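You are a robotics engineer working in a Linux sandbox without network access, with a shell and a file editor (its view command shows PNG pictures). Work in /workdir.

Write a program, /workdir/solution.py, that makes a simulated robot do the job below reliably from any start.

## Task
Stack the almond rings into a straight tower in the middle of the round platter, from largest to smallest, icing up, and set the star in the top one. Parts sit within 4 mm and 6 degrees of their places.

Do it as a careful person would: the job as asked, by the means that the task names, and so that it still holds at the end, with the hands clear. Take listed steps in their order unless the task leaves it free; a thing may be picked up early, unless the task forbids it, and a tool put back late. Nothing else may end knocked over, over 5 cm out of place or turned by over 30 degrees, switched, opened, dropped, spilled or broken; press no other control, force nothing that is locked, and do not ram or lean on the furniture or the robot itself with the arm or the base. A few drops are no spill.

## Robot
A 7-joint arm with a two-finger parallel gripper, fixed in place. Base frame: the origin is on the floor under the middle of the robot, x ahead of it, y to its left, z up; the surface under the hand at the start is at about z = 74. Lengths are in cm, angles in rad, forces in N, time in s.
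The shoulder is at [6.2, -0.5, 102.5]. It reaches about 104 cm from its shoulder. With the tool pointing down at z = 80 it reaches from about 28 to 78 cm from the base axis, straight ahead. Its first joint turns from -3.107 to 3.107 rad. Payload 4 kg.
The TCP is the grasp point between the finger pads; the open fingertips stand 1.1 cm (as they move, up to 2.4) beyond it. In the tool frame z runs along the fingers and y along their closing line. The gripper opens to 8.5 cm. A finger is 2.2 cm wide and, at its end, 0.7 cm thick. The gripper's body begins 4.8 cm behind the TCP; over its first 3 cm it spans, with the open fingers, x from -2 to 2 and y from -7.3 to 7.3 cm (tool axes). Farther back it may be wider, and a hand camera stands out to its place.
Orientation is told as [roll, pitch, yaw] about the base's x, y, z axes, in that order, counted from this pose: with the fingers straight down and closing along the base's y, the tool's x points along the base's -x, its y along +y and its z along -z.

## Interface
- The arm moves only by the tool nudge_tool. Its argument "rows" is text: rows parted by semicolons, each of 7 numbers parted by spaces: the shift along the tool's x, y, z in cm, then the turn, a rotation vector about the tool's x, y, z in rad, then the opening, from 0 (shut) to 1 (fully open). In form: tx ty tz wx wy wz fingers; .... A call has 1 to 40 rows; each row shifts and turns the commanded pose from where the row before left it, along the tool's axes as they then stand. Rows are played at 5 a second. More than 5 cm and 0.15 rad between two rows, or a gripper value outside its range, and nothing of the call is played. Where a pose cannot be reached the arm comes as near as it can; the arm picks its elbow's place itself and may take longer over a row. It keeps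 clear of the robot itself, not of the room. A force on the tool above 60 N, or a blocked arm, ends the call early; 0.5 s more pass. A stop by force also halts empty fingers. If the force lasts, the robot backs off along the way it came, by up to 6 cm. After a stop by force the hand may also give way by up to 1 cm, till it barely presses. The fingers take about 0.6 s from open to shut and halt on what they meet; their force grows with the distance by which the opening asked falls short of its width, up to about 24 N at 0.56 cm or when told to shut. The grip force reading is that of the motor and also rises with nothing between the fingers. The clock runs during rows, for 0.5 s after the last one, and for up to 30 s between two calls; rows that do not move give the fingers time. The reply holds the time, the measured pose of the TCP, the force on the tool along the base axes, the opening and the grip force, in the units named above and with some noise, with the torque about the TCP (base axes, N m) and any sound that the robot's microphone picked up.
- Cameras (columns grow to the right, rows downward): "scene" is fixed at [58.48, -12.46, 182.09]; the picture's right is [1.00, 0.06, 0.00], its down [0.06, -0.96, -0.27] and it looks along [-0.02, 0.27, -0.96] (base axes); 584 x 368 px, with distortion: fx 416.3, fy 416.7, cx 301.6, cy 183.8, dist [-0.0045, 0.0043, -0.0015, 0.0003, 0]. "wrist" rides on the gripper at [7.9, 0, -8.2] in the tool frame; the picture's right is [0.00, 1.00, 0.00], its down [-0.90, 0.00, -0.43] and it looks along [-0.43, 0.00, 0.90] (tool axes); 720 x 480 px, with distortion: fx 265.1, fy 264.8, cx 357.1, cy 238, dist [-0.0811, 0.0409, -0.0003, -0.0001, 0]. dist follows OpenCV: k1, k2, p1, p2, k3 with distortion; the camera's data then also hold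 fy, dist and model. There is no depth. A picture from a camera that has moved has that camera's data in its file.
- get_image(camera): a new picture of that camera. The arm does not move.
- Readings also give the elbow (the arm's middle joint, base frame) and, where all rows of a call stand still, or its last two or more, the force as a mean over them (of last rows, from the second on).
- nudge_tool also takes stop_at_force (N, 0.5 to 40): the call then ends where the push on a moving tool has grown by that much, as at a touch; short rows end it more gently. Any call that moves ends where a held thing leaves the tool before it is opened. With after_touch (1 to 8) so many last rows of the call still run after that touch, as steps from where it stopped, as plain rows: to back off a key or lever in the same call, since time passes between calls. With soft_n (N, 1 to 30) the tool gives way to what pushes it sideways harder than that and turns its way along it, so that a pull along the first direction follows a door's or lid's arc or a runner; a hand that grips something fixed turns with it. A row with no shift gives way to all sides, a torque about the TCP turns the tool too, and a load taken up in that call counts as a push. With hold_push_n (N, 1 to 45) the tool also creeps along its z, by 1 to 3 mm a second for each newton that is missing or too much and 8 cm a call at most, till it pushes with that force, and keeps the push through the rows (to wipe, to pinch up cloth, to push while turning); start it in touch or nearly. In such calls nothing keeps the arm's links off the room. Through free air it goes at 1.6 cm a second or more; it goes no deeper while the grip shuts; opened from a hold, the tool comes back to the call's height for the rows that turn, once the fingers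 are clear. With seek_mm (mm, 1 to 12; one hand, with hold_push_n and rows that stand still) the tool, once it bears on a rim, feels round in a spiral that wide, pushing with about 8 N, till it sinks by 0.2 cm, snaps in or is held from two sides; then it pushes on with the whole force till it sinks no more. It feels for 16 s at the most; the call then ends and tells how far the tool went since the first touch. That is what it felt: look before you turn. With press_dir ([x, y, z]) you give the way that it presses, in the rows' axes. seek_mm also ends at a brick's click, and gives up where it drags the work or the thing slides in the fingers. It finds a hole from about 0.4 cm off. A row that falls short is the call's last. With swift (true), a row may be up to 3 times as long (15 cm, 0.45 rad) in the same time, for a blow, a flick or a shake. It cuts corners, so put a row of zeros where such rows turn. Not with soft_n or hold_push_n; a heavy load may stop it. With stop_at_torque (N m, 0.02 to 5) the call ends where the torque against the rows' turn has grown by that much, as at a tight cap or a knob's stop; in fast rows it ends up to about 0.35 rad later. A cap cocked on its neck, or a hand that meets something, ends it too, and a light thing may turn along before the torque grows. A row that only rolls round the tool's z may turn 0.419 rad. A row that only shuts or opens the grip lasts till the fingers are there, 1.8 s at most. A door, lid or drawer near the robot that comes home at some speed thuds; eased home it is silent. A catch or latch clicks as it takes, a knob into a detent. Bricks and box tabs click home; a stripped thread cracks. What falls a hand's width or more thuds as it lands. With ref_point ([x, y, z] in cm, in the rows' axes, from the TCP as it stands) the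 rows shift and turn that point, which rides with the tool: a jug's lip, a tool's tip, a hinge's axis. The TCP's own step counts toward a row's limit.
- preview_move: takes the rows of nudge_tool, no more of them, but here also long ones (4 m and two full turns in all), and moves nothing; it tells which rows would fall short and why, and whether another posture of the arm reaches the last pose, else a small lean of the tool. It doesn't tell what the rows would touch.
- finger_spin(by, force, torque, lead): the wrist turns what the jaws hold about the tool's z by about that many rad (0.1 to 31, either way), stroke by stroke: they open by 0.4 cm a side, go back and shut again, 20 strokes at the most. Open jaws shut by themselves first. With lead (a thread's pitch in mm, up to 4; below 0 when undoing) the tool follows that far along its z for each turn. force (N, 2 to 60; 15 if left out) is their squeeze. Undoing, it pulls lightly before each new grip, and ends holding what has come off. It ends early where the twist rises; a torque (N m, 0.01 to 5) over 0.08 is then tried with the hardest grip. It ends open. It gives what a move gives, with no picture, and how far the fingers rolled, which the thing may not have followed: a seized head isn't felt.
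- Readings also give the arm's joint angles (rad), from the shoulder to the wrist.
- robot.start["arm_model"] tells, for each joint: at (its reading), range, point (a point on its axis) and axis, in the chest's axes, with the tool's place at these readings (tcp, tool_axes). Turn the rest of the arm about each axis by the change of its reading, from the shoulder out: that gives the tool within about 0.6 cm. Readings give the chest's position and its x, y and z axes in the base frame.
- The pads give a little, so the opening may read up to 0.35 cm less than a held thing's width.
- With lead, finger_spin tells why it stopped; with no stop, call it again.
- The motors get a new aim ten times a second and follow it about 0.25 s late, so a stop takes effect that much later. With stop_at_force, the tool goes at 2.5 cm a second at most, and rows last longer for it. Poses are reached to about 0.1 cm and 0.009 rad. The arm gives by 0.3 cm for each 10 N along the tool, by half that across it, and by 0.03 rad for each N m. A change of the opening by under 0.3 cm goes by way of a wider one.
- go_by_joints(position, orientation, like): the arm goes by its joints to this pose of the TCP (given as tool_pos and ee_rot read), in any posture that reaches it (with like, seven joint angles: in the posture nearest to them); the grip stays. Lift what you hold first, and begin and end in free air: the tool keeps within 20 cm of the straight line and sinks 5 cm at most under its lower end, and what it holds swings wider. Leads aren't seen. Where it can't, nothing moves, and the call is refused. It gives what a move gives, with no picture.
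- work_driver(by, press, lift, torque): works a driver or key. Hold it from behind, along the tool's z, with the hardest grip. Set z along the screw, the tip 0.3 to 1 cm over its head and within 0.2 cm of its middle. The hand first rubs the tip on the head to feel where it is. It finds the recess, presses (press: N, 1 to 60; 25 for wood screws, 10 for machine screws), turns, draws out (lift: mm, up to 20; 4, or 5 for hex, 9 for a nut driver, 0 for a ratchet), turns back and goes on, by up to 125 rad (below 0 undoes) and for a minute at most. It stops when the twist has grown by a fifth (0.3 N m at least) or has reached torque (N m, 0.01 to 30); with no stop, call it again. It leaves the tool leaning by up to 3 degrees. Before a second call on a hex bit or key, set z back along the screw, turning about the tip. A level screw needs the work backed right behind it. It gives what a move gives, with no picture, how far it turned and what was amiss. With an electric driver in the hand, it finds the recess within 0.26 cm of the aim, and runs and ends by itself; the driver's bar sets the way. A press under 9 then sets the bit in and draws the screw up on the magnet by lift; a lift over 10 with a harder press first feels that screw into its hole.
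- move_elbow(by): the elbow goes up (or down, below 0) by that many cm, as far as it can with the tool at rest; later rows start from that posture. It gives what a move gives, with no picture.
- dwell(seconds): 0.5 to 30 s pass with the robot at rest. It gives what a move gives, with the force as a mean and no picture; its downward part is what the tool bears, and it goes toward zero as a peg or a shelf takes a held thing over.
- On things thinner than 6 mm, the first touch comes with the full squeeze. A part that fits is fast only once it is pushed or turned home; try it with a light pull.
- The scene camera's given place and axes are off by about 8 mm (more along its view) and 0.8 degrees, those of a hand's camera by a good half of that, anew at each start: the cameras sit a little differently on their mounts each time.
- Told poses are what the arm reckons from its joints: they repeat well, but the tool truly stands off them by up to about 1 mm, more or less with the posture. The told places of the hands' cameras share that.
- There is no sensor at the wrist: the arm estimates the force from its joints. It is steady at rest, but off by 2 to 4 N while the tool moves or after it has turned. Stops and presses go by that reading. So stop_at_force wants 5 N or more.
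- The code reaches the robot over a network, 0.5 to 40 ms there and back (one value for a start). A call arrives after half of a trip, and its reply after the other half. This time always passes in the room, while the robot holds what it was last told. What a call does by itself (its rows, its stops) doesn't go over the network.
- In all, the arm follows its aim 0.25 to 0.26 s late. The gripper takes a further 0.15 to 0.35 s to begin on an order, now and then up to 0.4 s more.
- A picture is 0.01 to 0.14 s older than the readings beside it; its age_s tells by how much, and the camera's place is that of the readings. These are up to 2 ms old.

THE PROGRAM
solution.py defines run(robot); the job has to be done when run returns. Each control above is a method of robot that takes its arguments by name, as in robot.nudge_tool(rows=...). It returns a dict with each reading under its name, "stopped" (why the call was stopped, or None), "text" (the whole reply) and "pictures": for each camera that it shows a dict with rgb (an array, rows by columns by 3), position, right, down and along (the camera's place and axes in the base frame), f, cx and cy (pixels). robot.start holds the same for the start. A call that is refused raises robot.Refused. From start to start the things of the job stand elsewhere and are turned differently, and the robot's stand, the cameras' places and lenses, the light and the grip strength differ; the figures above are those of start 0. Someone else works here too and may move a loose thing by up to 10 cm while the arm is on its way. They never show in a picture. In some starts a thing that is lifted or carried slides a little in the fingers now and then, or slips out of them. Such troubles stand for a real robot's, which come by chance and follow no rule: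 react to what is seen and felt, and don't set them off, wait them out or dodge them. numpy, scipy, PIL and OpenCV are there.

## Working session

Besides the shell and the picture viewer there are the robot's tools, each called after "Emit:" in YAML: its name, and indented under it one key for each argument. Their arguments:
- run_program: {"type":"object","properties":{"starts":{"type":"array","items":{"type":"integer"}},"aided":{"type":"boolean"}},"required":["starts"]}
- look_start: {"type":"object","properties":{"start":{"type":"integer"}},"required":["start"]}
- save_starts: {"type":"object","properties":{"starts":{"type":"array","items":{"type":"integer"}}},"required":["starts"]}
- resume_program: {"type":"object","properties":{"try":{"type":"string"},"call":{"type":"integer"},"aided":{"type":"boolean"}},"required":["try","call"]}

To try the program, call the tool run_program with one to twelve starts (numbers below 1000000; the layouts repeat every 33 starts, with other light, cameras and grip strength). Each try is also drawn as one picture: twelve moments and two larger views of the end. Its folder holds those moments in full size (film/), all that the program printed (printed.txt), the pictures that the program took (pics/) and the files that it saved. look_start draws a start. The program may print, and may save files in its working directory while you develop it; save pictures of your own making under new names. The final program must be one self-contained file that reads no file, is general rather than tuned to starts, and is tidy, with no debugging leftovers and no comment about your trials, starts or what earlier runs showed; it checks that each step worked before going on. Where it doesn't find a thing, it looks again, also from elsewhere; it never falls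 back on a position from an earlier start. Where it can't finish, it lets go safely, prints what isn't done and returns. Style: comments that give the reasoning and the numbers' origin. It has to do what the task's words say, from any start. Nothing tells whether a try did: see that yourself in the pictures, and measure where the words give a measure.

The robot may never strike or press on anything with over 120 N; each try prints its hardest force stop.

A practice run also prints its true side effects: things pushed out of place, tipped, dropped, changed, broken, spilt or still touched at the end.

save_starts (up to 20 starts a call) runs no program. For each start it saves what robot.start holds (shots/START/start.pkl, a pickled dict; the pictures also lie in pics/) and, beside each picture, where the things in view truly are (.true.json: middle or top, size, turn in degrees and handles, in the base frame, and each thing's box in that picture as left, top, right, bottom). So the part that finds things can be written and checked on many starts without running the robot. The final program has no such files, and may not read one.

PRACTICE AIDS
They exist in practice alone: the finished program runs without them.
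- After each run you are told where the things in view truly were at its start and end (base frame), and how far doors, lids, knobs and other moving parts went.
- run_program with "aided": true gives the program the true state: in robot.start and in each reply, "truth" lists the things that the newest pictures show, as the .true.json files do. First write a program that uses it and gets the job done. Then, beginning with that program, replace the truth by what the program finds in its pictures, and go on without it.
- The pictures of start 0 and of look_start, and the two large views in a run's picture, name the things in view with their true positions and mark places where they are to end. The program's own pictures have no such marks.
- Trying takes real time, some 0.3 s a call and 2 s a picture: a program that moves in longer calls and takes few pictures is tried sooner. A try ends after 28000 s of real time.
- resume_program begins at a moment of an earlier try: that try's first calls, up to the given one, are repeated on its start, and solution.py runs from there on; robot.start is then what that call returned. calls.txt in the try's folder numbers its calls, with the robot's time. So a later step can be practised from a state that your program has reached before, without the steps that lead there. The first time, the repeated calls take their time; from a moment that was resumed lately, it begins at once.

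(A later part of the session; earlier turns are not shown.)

View /workdir/pics/m_scene0.png

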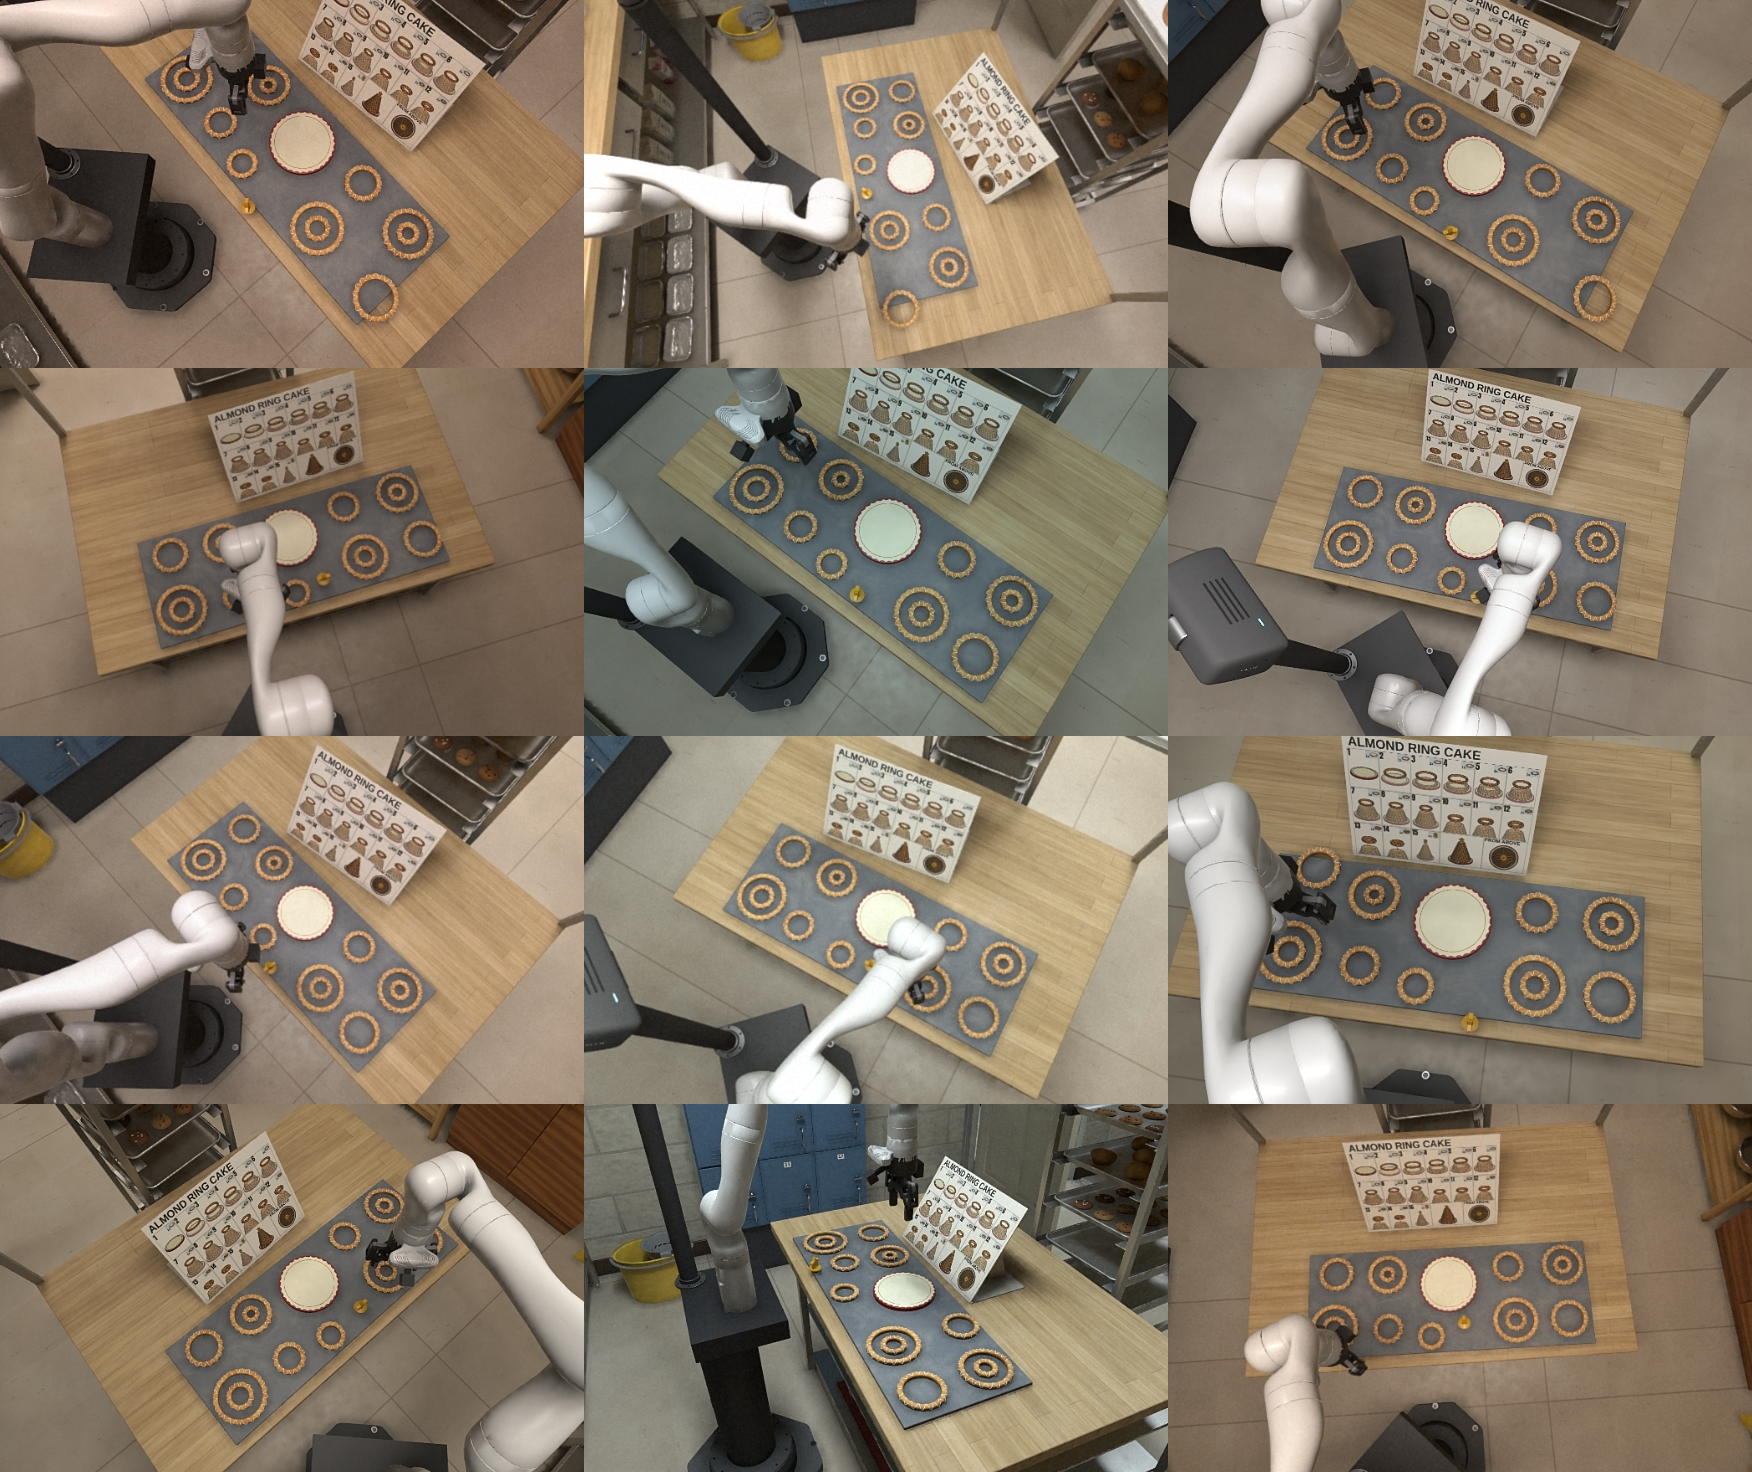

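View /workdir/pics/m_wrist0.png

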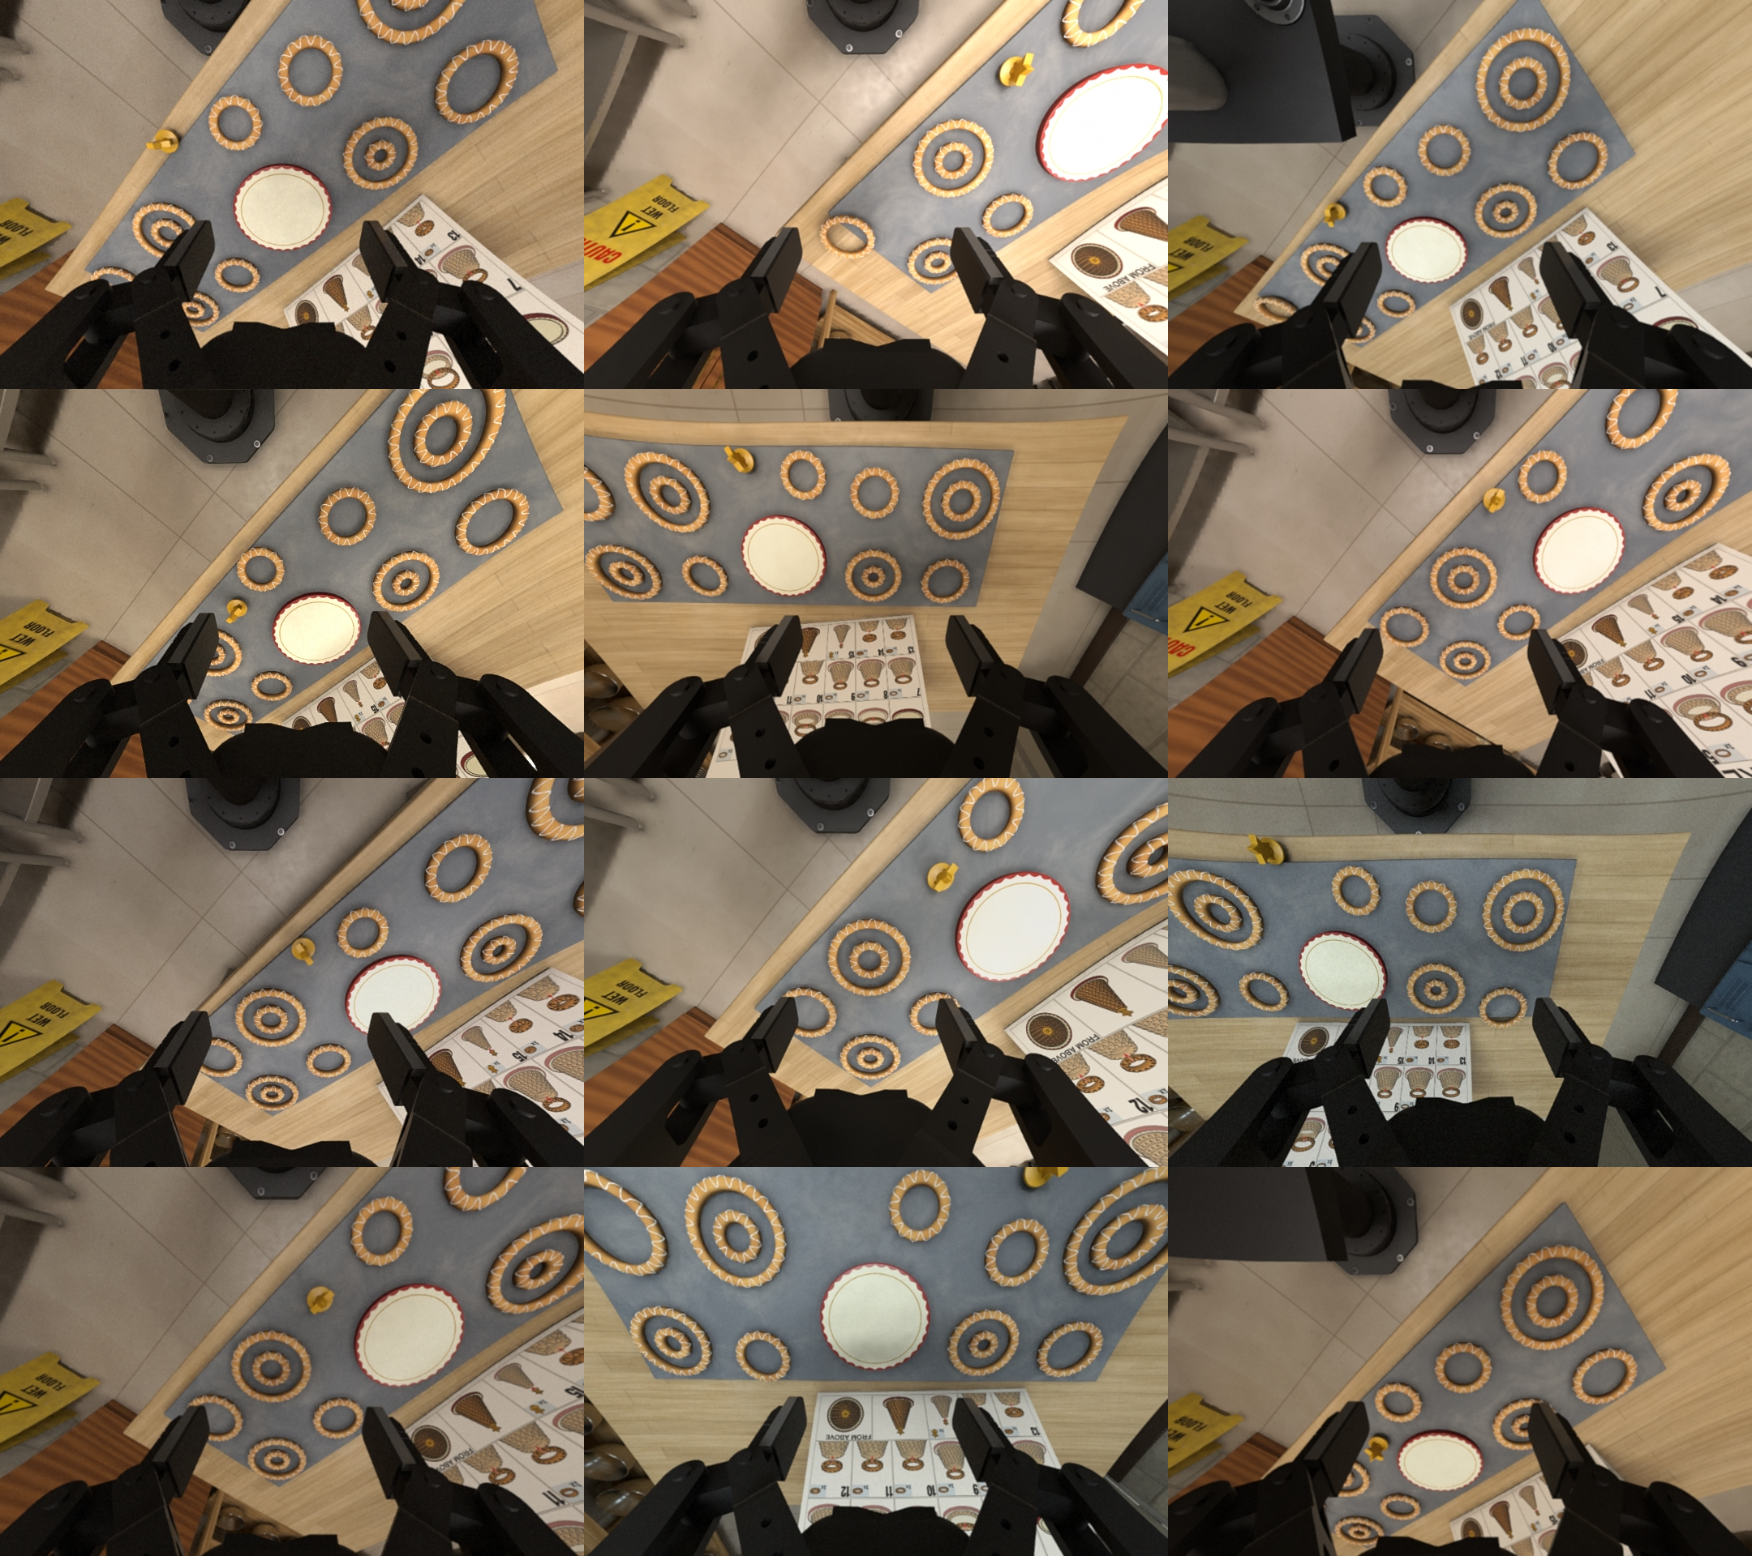

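```bash
cd /workdir; python3 - <<'E'
import pickle,numpy as np
from scipy.spatial.transform import Rotation as Ro
R0=np.diag([-1.,1,-1])
for s in range(0,33,2):
    st=pickle.load(open(f'shots/{s}/start.pkl','rb'))
    R=Ro.from_euler('xyz',st['ee_rot']).as_matrix()@R0
    w=st['pictures']['wrist']
    print(s,(R.T@(w['position']-st['tool_pos'])).round(2),(R.T@w['along']).round(3),(R.T@w['right']).round(3),w['f'],w['fy'],w['cx'],w['cy'],w['dist'],st['arm_model']['point'][0],st['joint angles'])
E
cat > solution.py <<'E'
import numpy as np, time, pickle
from scipy.spatial.transform import Rotation as Ro
R0=np.diag([-1.,1,-1])
def pose(r): return np.array(r['tool_pos'],float), Ro.from_euler('xyz',r['ee_rot']).as_matrix()@R0
def ori(yaw,pitch=0): return Ro.from_euler('z',yaw).as_matrix()@Ro.from_euler('y',-pitch).as_matrix()@R0
class A:
    def __init__(s,robot): s.rb=robot; s.r=robot.start; s.g=1
    def go(s,p,R,g=None,step=4.0,**kw):
        if g is not None: s.g=g
        p0,Ra=pose(s.r); rv=Ro.from_matrix(Ra.T@R).as_rotvec()
        n=int(max(1,np.ceil(np.linalg.norm(p-p0)/step),np.ceil(np.linalg.norm(rv)/0.14)))
        rows=[];Rc=Ra
        for i in range(n):
            d=Rc.T@(p-p0)/n; rows.append(' '.join('%.4f'%v for v in [*d,*(rv/n),s.g])); Rc=Rc@Ro.from_rotvec(rv/n).as_matrix()
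        t=time.time(); s.r=s.rb.nudge_tool(rows=';'.join(rows),**kw)
        q,Q=pose(s.r)
        print('go',n,'t',s.r['time'],'real %.1f'%(time.time()-t),'err',(q-p).round(2),Ro.from_matrix(R.T@Q).as_rotvec().round(3),s.r['stopped'],list(s.r.get('pictures',{})),s.r['joint angles'])
def run(robot):
    a=A(robot); T=robot.start['truth']
    print(T if not isinstance(T,list) else T[:2])
    if isinstance(T,dict): T=T.get('things',T)
    pl=np.array([57.6,33.2,75.6]); yaw=np.radians(46)
    u=np.array([np.cos(yaw),np.sin(yaw),0]); Z=np.array([0,0,1.])
    a.go(pl+Z*22+u*5,ori(yaw,0.35)); print(a.r['text']); print(a.r.keys())
    r=robot.get_image(camera='wrist'); print(r['text'],r.keys())
    a.go(pl+Z*16+u*14,ori(yaw,0.45)); r=robot.get_image(camera='wrist')
    st=np.array([51.2,17.9,77.6])
    a.go(st+Z*15,ori(yaw)); r=robot.get_image(camera='wrist')
    a.go(st+Z*5,ori(yaw)); r=robot.get_image(camera='wrist')
    a.go(st+Z*5-u*3,ori(yaw,0.7)); r=robot.get_image(camera='wrist')
    a.go(st+Z*2.5-u*3,ori(yaw,0.9)); r=robot.get_image(camera='wrist')
    a.go(st+Z*15,ori(yaw))
    c=np.array([63.4,10.4,75.6])
    a.go(c+Z*5,ori(0)); r=robot.get_image(camera='wrist')
    print(robot.preview_move(rows='-25 0 0 0 0 0 1')['text'])
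E
```

```text
0 [ 7.75  0.   -8.24] [-0.433  0.001  0.901] [ 0.001  1.    -0.001] 265.1 264.8 357.1 238.0 [-0.0811  0.0409 -0.0003 -0.0001  0.    ] [6.0, 0.0, -12.84] [0.476, 0.457, -0.234, 1.396, 0.106, 1.299, 2.426]
2 [ 7.6   0.   -8.33] [-0.431 -0.001  0.902] [-0.     1.     0.001] 265.1 264.8 357.1 238.0 [-0.0811  0.0409 -0.0003 -0.0001  0.    ] [6.0, 0.0, -12.84] [1.267, 0.328, -0.094, 1.447, 0.031, 1.367, 1.78]
4 [ 7.78  0.05 -8.34] [-0.431  0.001  0.902] [ 0.  1. -0.] 265.1 264.8 357.1 238.0 [-0.0811  0.0409 -0.0003 -0.0001  0.    ] [6.0, 0.0, -12.84] [1.004, 0.532, 1.756, 1.592, -0.524, 1.646, -2.403]
6 [ 7.54  0.01 -8.33] [-0.431  0.001  0.902] [-0.     1.    -0.001] 265.1 264.8 357.1 238.0 [-0.0811  0.0409 -0.0003 -0.0001  0.    ] [6.0, 0.0, -12.84] [-0.023, 0.243, -0.672, 1.745, 0.161, 1.21, 2.449]
8 [ 7.62  0.07 -8.32] [-0.431 -0.001  0.902] [-0.001  1.     0.   ] 265.1 264.8 357.1 238.0 [-0.0811  0.0409 -0.0003 -0.0001  0.    ] [6.0, 0.0, -12.84] [-0.026, 0.288, -0.595, 1.541, 0.164, 1.363, 2.557]
10 [ 7.8  -0.04 -8.35] [-0.429 -0.002  0.903] [-0.002  1.     0.001] 265.1 264.8 357.1 238.0 [-0.0811  0.0409 -0.0003 -0.0001  0.    ] [6.0, 0.0, -12.84] [0.166, 0.414, 0.745, 1.529, -0.286, 1.312, -2.531]
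12 [ 7.62 -0.12 -8.34] [-0.431 -0.001  0.902] [-0.001  1.     0.001] 265.1 264.8 357.1 238.0 [-0.0811  0.0409 -0.0003 -0.0001  0.    ] [6.0, 0.0, -12.84] [0.665, 0.454, -0.077, 1.208, 0.035, 1.48, 2.402]
14 [ 7.57 -0.07 -8.31] [-0.43   0.     0.903] [-0.  1. -0.] 265.1 264.8 357.1 238.0 [-0.0811  0.0409 -0.0003 -0.0001  0.    ] [6.0, 0.0, -12.84] [1.456, 0.382, -0.033, 1.44, 0.012, 1.318, 1.651]
16 [ 7.59 -0.13 -8.36] [-0.429  0.001  0.904] [-0.     1.    -0.001] 265.1 264.8 357.1 238.0 [-0.0811  0.0409 -0.0003 -0.0001  0.    ] [6.0, 0.0, -12.84] [-0.691, 0.428, -1.463, 1.543, 0.422, 1.548, 2.372]
18 [ 7.66 -0.07 -8.31] [-0.43   0.002  0.903] [ 0.001  1.    -0.002] 265.1 264.8 357.1 238.0 [-0.0811  0.0409 -0.0003 -0.0001  0.    ] [6.0, 0.0, -12.84] [1.504, 0.347, -0.026, 1.403, 0.01, 1.389, 1.611]
20 [ 7.61  0.11 -8.35] [-0.43  -0.     0.903] [0.002 1.    0.001] 265.1 264.8 357.1 238.0 [-0.0811  0.0409 -0.0003 -0.0001  0.    ] [6.0, 0.0, -12.84] [2.129, -0.787, 1.384, 1.597, 0.778, 1.684, 2.433]
22 [ 7.64 -0.11 -8.36] [-0.429 -0.     0.904] [0. 1. 0.] 265.1 264.8 357.1 238.0 [-0.0811  0.0409 -0.0003 -0.0001  0.    ] [6.0, 0.0, -12.84] [0.738, 0.25, -0.052, 1.45, 0.012, 1.442, 2.351]
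24 [ 7.82 -0.03 -8.33] [-0.429  0.001  0.903] [-0.     1.    -0.002] 265.1 264.8 357.1 238.0 [-0.0811  0.0409 -0.0003 -0.0001  0.    ] [6.0, 0.0, -12.84] [-0.038, 0.546, -0.672, 1.389, 0.34, 1.323, 2.496]
26 [ 7.6  -0.06 -8.35] [-0.43   0.001  0.903] [ 0.     1.    -0.001] 265.1 264.8 357.1 238.0 [-0.0811  0.0409 -0.0003 -0.0001  0.    ] [6.0, 0.0, -12.84] [1.056, 0.29, -0.066, 1.435, 0.019, 1.417, 2.019]
28 [ 7.81 -0.01 -8.33] [-0.431  0.001  0.902] [ 0.002  1.    -0.001] 265.1 264.8 357.1 238.0 [-0.0811  0.0409 -0.0003 -0.0001  0.    ] [6.0, 0.0, -12.84] [-0.538, 0.428, -1.192, 1.449, 0.396, 1.531, 2.503]
30 [ 7.61  0.05 -8.3 ] [-0.431  0.001  0.902] [ 0.001  1.    -0.001] 265.1 264.8 357.1 238.0 [-0.0811  0.0409 -0.0003 -0.0001  0.    ] [6.0, 0.0, -12.84] [0.822, 0.693, 1.45, 1.625, -0.691, 1.452, -2.449]
32 [ 7.82  0.01 -8.33] [-0.431  0.001  0.903] [ 0.001  1.    -0.001] 265.1 264.8 357.1 238.0 [-0.0811  0.0409 -0.0003 -0.0001  0.    ] [6.0, 0.0, -12.84] [-0.618, 0.548, -1.408, 1.424, 0.543, 1.609, 2.4]
```

Emit:
run_program:
  starts: [3]
  aided: true

```text
start 3: the program ran to its end; ended at 19 s after 16 calls; force stops 0; side effects: none; picture: runs/004_start3/film.png
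truly, at the start (base frame, cm): cake platter middle [57.6, 33.2, 75.6], turned -44.0 degrees; almond ring middle [23.7, 49.2, 75.6], turned -44.0 degrees; almond ring middle [63.4, 10.4, 75.6], turned -7.0 degrees; almond ring middle [86.5, 11.1, 75.6], turned 30.0 degrees; almond ring middle [46.7, 49.3, 75.6], turned 67.0 degrees; almond ring middle [76.7, -2.2, 75.6], turned -149.0 degrees; almond ring middle [35.9, 61.1, 75.6], turned 141.0 degrees; almond ring middle [74.5, 23.3, 75.6], turned 178.0 degrees; almond ring middle [34.9, 37.0, 75.6], turned -145.0 degrees; almond ring middle [43.9, 22.8, 75.6], turned 23.0 degrees; almond ring middle [23.7, 49.2, 75.6], turned -71.0 degrees; almond ring middle [63.4, 10.4, 75.6], turned -34.0 degrees; almond ring middle [86.5, 11.1, 75.6], turned 3.0 degrees; almond ring middle [46.7, 49.3, 75.6], turned 40.0 degrees; star topper middle [51.2, 17.9, 77.6], turned -44.0 degrees; grey work board middle [54.5, 30.0, 74.5], turned -44.0 degrees
truly, at the end (base frame, cm): cake platter middle [57.6, 33.2, 75.6], turned -44.0 degrees; almond ring middle [23.7, 49.2, 75.6], turned -44.0 degrees; almond ring middle [63.4, 10.4, 75.6], turned -7.0 degrees; almond ring middle [86.5, 11.1, 75.6], turned 30.0 degrees; almond ring middle [46.7, 49.3, 75.6], turned 67.0 degrees; almond ring middle [76.7, -2.2, 75.6], turned -149.0 degrees; almond ring middle [35.9, 61.1, 75.6], turned 141.0 degrees; almond ring middle [74.5, 23.3, 75.6], turned 178.0 degrees; almond ring middle [34.9, 37.0, 75.6], turned -145.0 degrees; almond ring middle [43.9, 22.8, 75.6], turned 23.0 degrees; almond ring middle [23.7, 49.2, 75.6], turned -71.0 degrees; almond ring middle [63.4, 10.4, 75.6], turned -34.0 degrees; almond ring middle [86.5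, 11.1, 75.6], turned 3.0 degrees; almond ring middle [46.7, 49.3, 75.6], turned 40.0 degrees; star topper middle [51.2, 17.9, 77.6], turned -44.0 degrees; grey work board middle [54.5, 30.0, 74.5], turned -44.0 degrees
[{'name': 'cake platter', 'centre': [57.6, 33.2, 75.6], 'size': [18.0, 18.0, 1.2], 'yaw': -44.0, 'tilt': 0, 'foot_top_z': [75.0, 76.2]}, {'name': 'almond ring', 'centre': [23.7, 49.2, 75.6], 'size': [14.6, 14.6, 1.2], 'yaw': -44.0, 'tilt': 0, 'foot_top_z': [75.0, 76.2]}]
go 7 t 2.8 real 3.2 err [-0.1   0.02  0.08] [ 0.     0.003 -0.002] None [] [0.208, 0.763, -0.71, 1.185, 0.511, 1.009, 3.058]
time: 2.8
tool_pos: [60.97, 36.82, 97.68]
ee_rot: [-0.001, -0.347, 0.805]
contact_force: [1.6, -0.3, -1.0]
wrist_torque: [-0.08, 0.11, 0.03]
gripper_width: 8.52
grasp_force: 0.0
joint angles: [0.208, 0.763, -0.71, 1.185, 0.511, 1.009, 3.058]
elbow: [34.31, 5.3, 133.19]
joints allow a turn about the tool's z of: [6.283, -0.175]
chest position: [-0.01, 0.0, 102.49]
chest axes: [[1.0, 0.0, 0.0], [0.0, 1.0, 0.0], [0.0, 0.0, 1.0]]
dict_keys(['stopped', 'text', 'time', 'tool_pos', 'ee_rot', 'contact_force', 'wrist_torque', 'gripper_width', 'grasp_force', 'joint angles', 'elbow', "joints allow a turn about the tool's z of", 'chest position', 'chest axes', 'truth', 'pictures'])
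taken dict_keys(['stopped', 'text', 'taken', 'truth', 'pictures'])
go 3 t 4.8 real 1.9 err [ 0.11 -0.05  0.01] [ 0.001 -0.006 -0.002] None [] [0.286, 0.974, -0.716, 1.018, 0.649, 0.88, 3.021]
go 8 t 7.7 real 3.3 err [-0.04  0.19  0.06] [-0.004  0.002  0.005] None [] [-0.215, 0.791, -1.089, 1.522, 0.717, 1.272, 2.971]
go 3 t 9.1 real 1.0 err [ 0.05 -0.07 -0.1 ] [-0.002 -0.003 -0.004] None [] [-0.18, 0.916, -0.977, 1.653, 0.855, 1.054, 2.878]
go 5 t 11.4 real 3.0 err [-0.02 -0.    0.06] [ 0.003 -0.    -0.002] None [] [-0.714, 1.045, -1.189, 2.339, 2.281, 0.543, 1.801]
go 2 t 12.6 real 1.4 err [-0.01 -0.01  0.02] [0.001 0.005 0.002] None [] [-0.85, 1.475, -1.276, 2.433, 2.613, 0.805, 1.881]
go 7 t 16.3 real 3.9 err [-0.05 -0.07 -0.02] [-0.    -0.007 -0.   ] None [] [-0.271, 0.871, -1.248, 1.536, 0.84, 1.34, 2.883]
go 6 t 19.0 real 3.9 err [-0.05  0.03 -0.05] [ 0.005  0.004 -0.001] None [] [-0.234, 1.086, -0.927, 1.265, 0.864, 1.203, 2.416]
would fall short: row 1 (row 1: joint 4 at its end (1 is at the shoulder); short by 10.1 cm and 0.0 rad; no clear posture reaches the last pose from here; it does with the tool turned by [0.0, -0.524, 0.0] rad about the base axes)
```

```bash
cd /workdir; ls -R runs/004_start3; cat runs/004_start3/calls.txt | cut -c1-150; python3 - <<'E'
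import cv2,glob,numpy as np
f=sorted(glob.glob('runs/004_start3/pics/*wrist.png'))[1:]
print(f)
ims=[cv2.imread(x) for x in f]
cv2.imwrite('pics/a.png',cv2.resize(ims[1],None,fx=2.2,fy=2.2,interpolation=cv2.INTER_CUBIC))
cv2.imwrite('pics/b.png',np.vstack([np.hstack(ims[3:5]),np.hstack(ims[5:7])]))
E
```

```text
runs/004_start3:
calls.txt
film
film.png
pics
printed.txt
solution.py

runs/004_start3/film:
00_0s.png
01_0s.png
02_8s.png
03_8s.png
04_8s.png
05_8s.png
06_16s.png
07_16s.png
08_16s.png
09_16s.png
10_19s.png
11_19s.png

runs/004_start3/pics:
000_scene.json
000_scene.png
000_wrist.json
000_wrist.png
002_wrist.json
002_wrist.png
004_wrist.json
004_wrist.png
007_wrist.json
007_wrist.png
009_wrist.json
009_wrist.png
011_wrist.json
011_wrist.png
013_wrist.json
013_wrist.png
017_wrist.json
017_wrist.png
1 2.8 s nudge_tool
2 2.8 s get_image
3 4.8 s nudge_tool
4 4.8 s get_image
5 7.7 s nudge_tool
6 7.7 s get_image
7 9.1 s nudge_tool
8 9.1 s get_image
9 11.4 s nudge_tool
10 11.5 s get_image
11 12.6 s nudge_tool
12 12.6 s get_image
13 16.3 s nudge_tool
14 19.0 s nudge_tool
15 19.0 s get_image
16 19.1 s preview_move
['runs/004_start3/pics/002_wrist.png', 'runs/004_start3/pics/004_wrist.png', 'runs/004_start3/pics/007_wrist.png', 'runs/004_start3/pics/009_wrist.png', 'runs/004_start3/pics/011_wrist.png', 'runs/004_start3/pics/013_wrist.png', 'runs/004_start3/pics/017_wrist.png']
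```

View /workdir/pics/a.png

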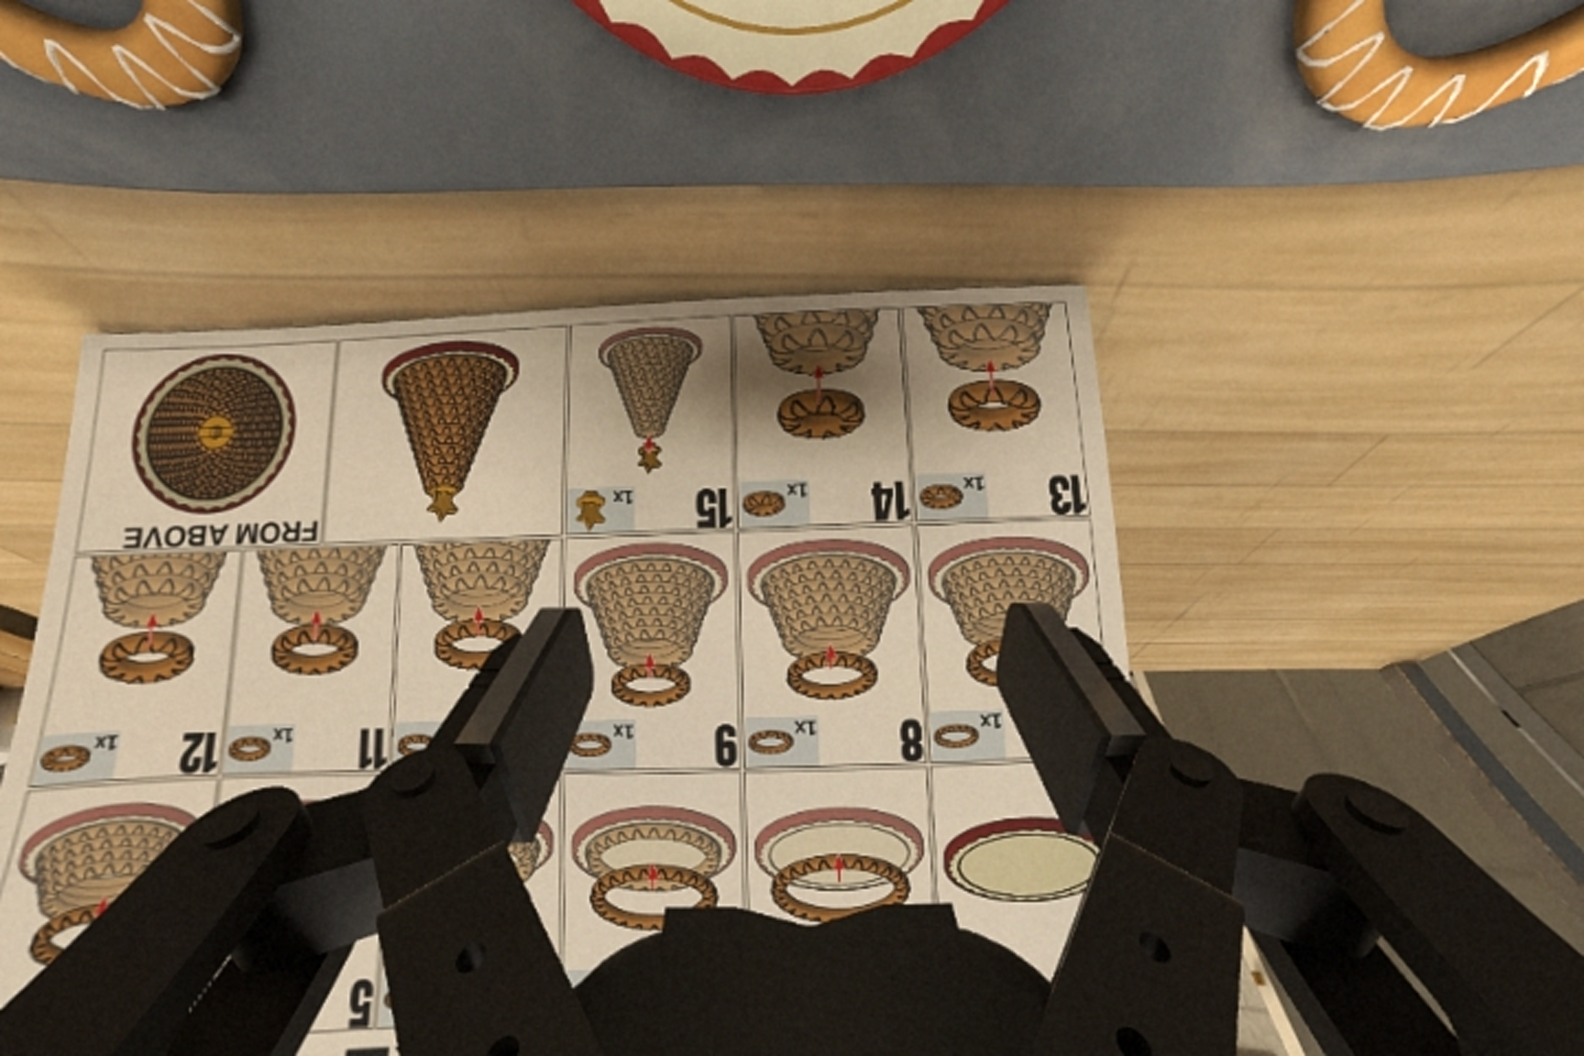

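View /workdir/pics/b.png

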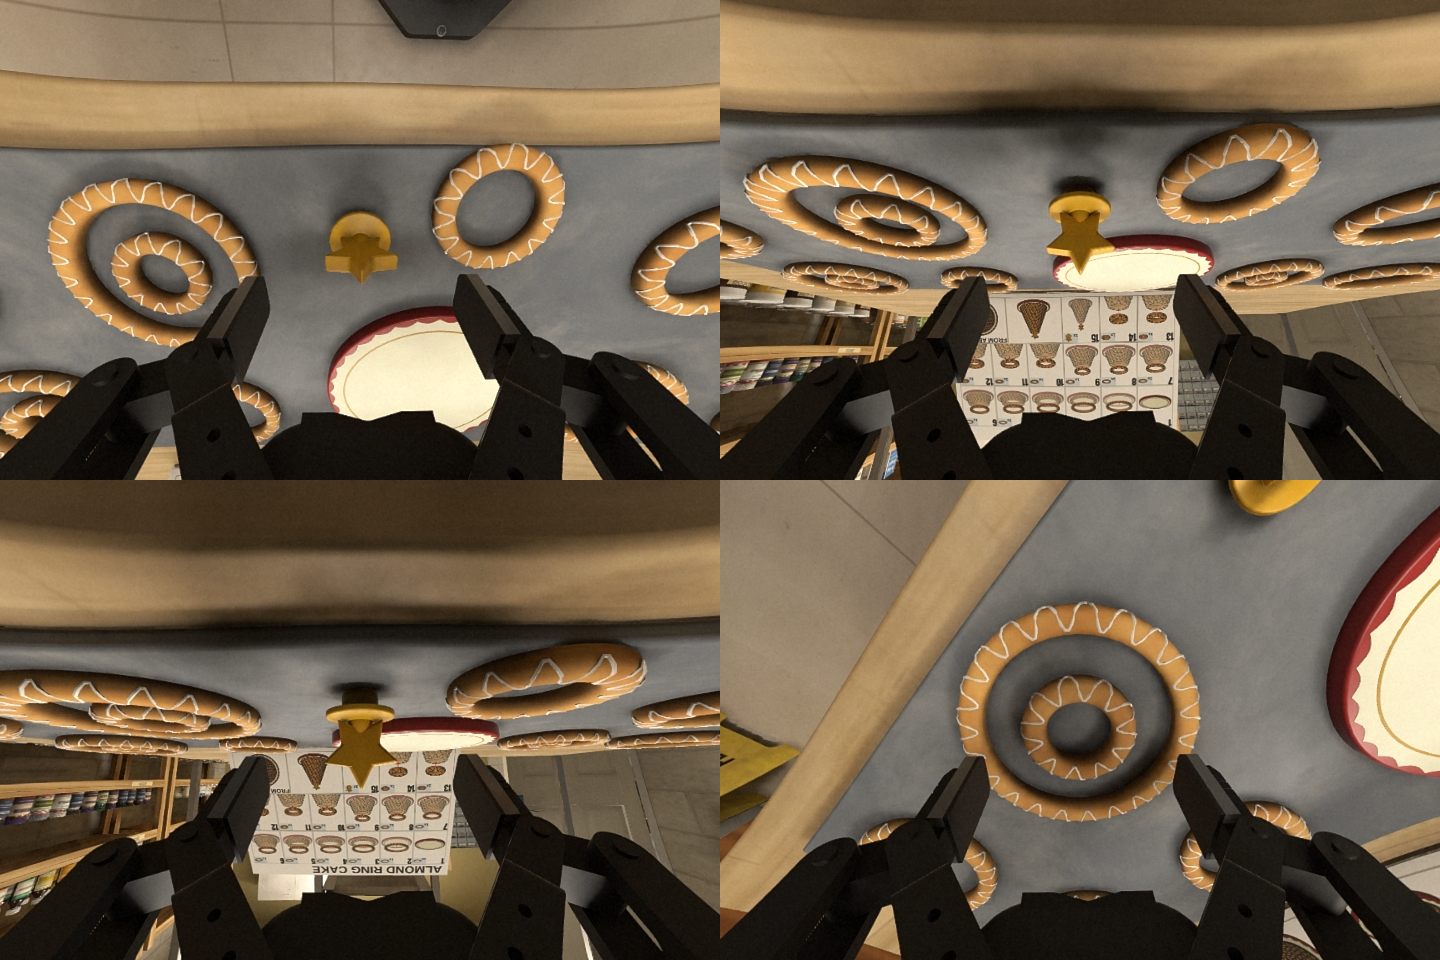

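```bash
cd /workdir; python3 - <<'E'
import cv2,glob,numpy as np
P='runs/004_start3/pics/'
def crop(n,x,y,w,h,s,rot=True):
    im=cv2.imread(P+n+'_wrist.png')[y:y+h,x:x+w]
    im=cv2.resize(im,None,fx=s,fy=s,interpolation=cv2.INTER_CUBIC)
    return im[::-1,::-1] if rot else im
a=np.hstack([crop('013',310,195,100,120,5),crop('011',310,175,100,120,5),crop('009',310,190,100,120,5)])
b=crop('004',45,140,300,110,5)
c=crop('013',420,150,300,90,5)
cv2.imwrite('pics/a.png',np.vstack([a,b,c]))
E
```

```text
(no output)
```

View /workdir/pics/a.png

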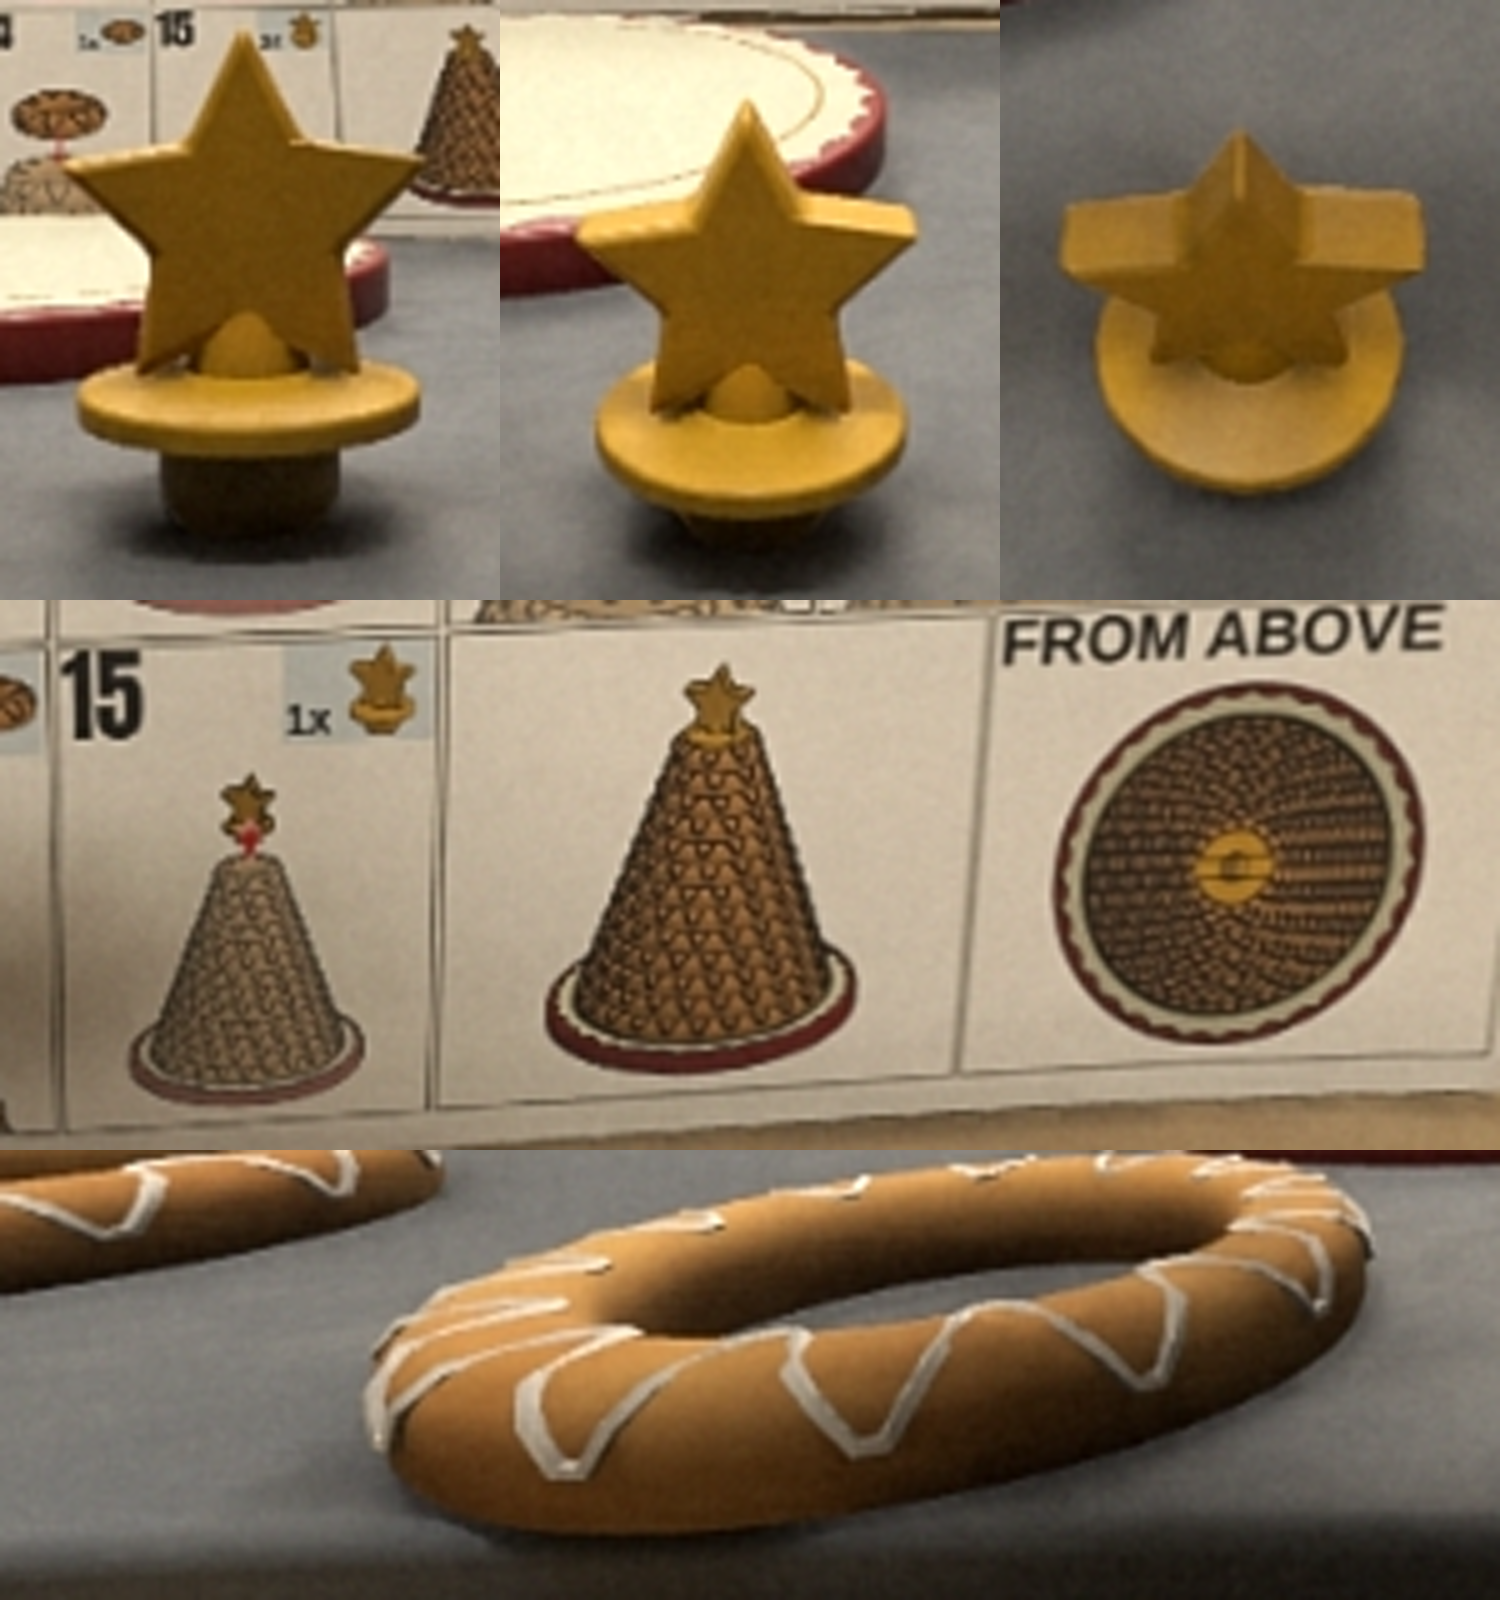

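```bash
cd /workdir; cat > solution.py <<'E'
import numpy as np, time, pickle
from scipy.spatial.transform import Rotation as Ro
R0=np.diag([-1.,1,-1]); Z=np.array([0,0,1.])
def pose(r): return np.array(r['tool_pos'],float), Ro.from_euler('xyz',r['ee_rot']).as_matrix()@R0
def ori(yaw,pitch=0): return Ro.from_euler('z',yaw).as_matrix()@Ro.from_euler('y',-pitch).as_matrix()@R0
class A:
    def __init__(s,robot): s.rb=robot; s.r=robot.start; s.g=1; s.p,s.R=pose(s.r)
    def go(s,p,R=None,g=None,step=4.0,tag='',**kw):
        if g is not None: s.g=g
        if R is None: R=s.R
        p0,Ra=s.p,s.R; rv=Ro.from_matrix(Ra.T@R).as_rotvec()
        n=int(max(1,np.ceil(np.linalg.norm(p-p0)/step),np.ceil(np.linalg.norm(rv)/0.14)))
        rows=[];Rc=Ra
        for i in range(n):
            d=Rc.T@(p-p0)/n; rows.append(' '.join('%.5f'%v for v in [*d,*(rv/n),s.g])); Rc=Rc@Ro.from_rotvec(rv/n).as_matrix()
        t=time.time(); s.r=s.rb.nudge_tool(rows=';'.join(rows),**kw)
        q,Q=pose(s.r); s.p,s.R=p,R
        print(tag,n,'t',s.r['time'],'z',q[2],'err',(q-p).round(2),Ro.from_matrix(Q@R.T).as_rotvec().round(3),s.r['stopped'],s.r['contact_force'],s.r['gripper_width'],s.r['grasp_force'],np.round(s.r['joint angles'],2))
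        if s.r['stopped']: s.p,s.R=q,Q
def run(robot):
    a=A(robot)
    def pic(d=None):
        r=robot.get_image(camera='wrist')
        if d: print([(t['centre'],t['tilt']) for t in r['truth'] if t['size'][0]==d])
    pl=np.array([57.6,33.2,75.6]); az=np.arctan2(33.2,51.6)
    a.go(pl+Z*25,ori(az-1.6)); a.go(pl+Z*25,ori(az-np.pi)); pic()
    for i in range(2): a.go(a.p,tag='zero')
    for i in range(3): a.go(a.p+[0.05,0,0],tag='small')
    spot=np.array([47.,33.,75.])
    for g in (0,0.3,0.7,1):
        if g>0.5: spot=np.array([57.6,33.2,76.2])
        a.go(spot+Z*6,g=g);a.go(spot+Z*3.2); a.go(spot+Z*0.8,step=0.2,stop_at_force=5,tag='touch'); print(a.r['text'][:200].replace('\n','|'))
        a.go(a.p,tag='zero'); a.go(a.p+Z*4)
    c=np.array([23.7,49.2,75.6]); yaw=np.arctan2(49.2,17.7)-np.pi; R=ori(yaw)
    off=R[:,1]*6.55
    a.go(a.p+Z*5);a.go(c+off+Z*12,R,g=0.35); pic(14.6)
    a.go(c+off+Z*4);a.go(c+off+Z*2.0,step=0.7); pic(14.6)
    a.go(a.p,g=0,tag='shut'); pic(14.6)
    a.go(a.p+Z*5,step=2,tag='lift'); pic(14.6)
    R=ori(az-np.pi); off=R[:,1]*6.55
    a.go(pl+off+Z*7,R); pic(14.6)
    a.go(pl+off+Z*3.25,step=1); pic(14.6)
    a.go(a.p,g=0.3); a.go(a.p+Z*10); pic(14.6)
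E
```

```text
(no output)
```

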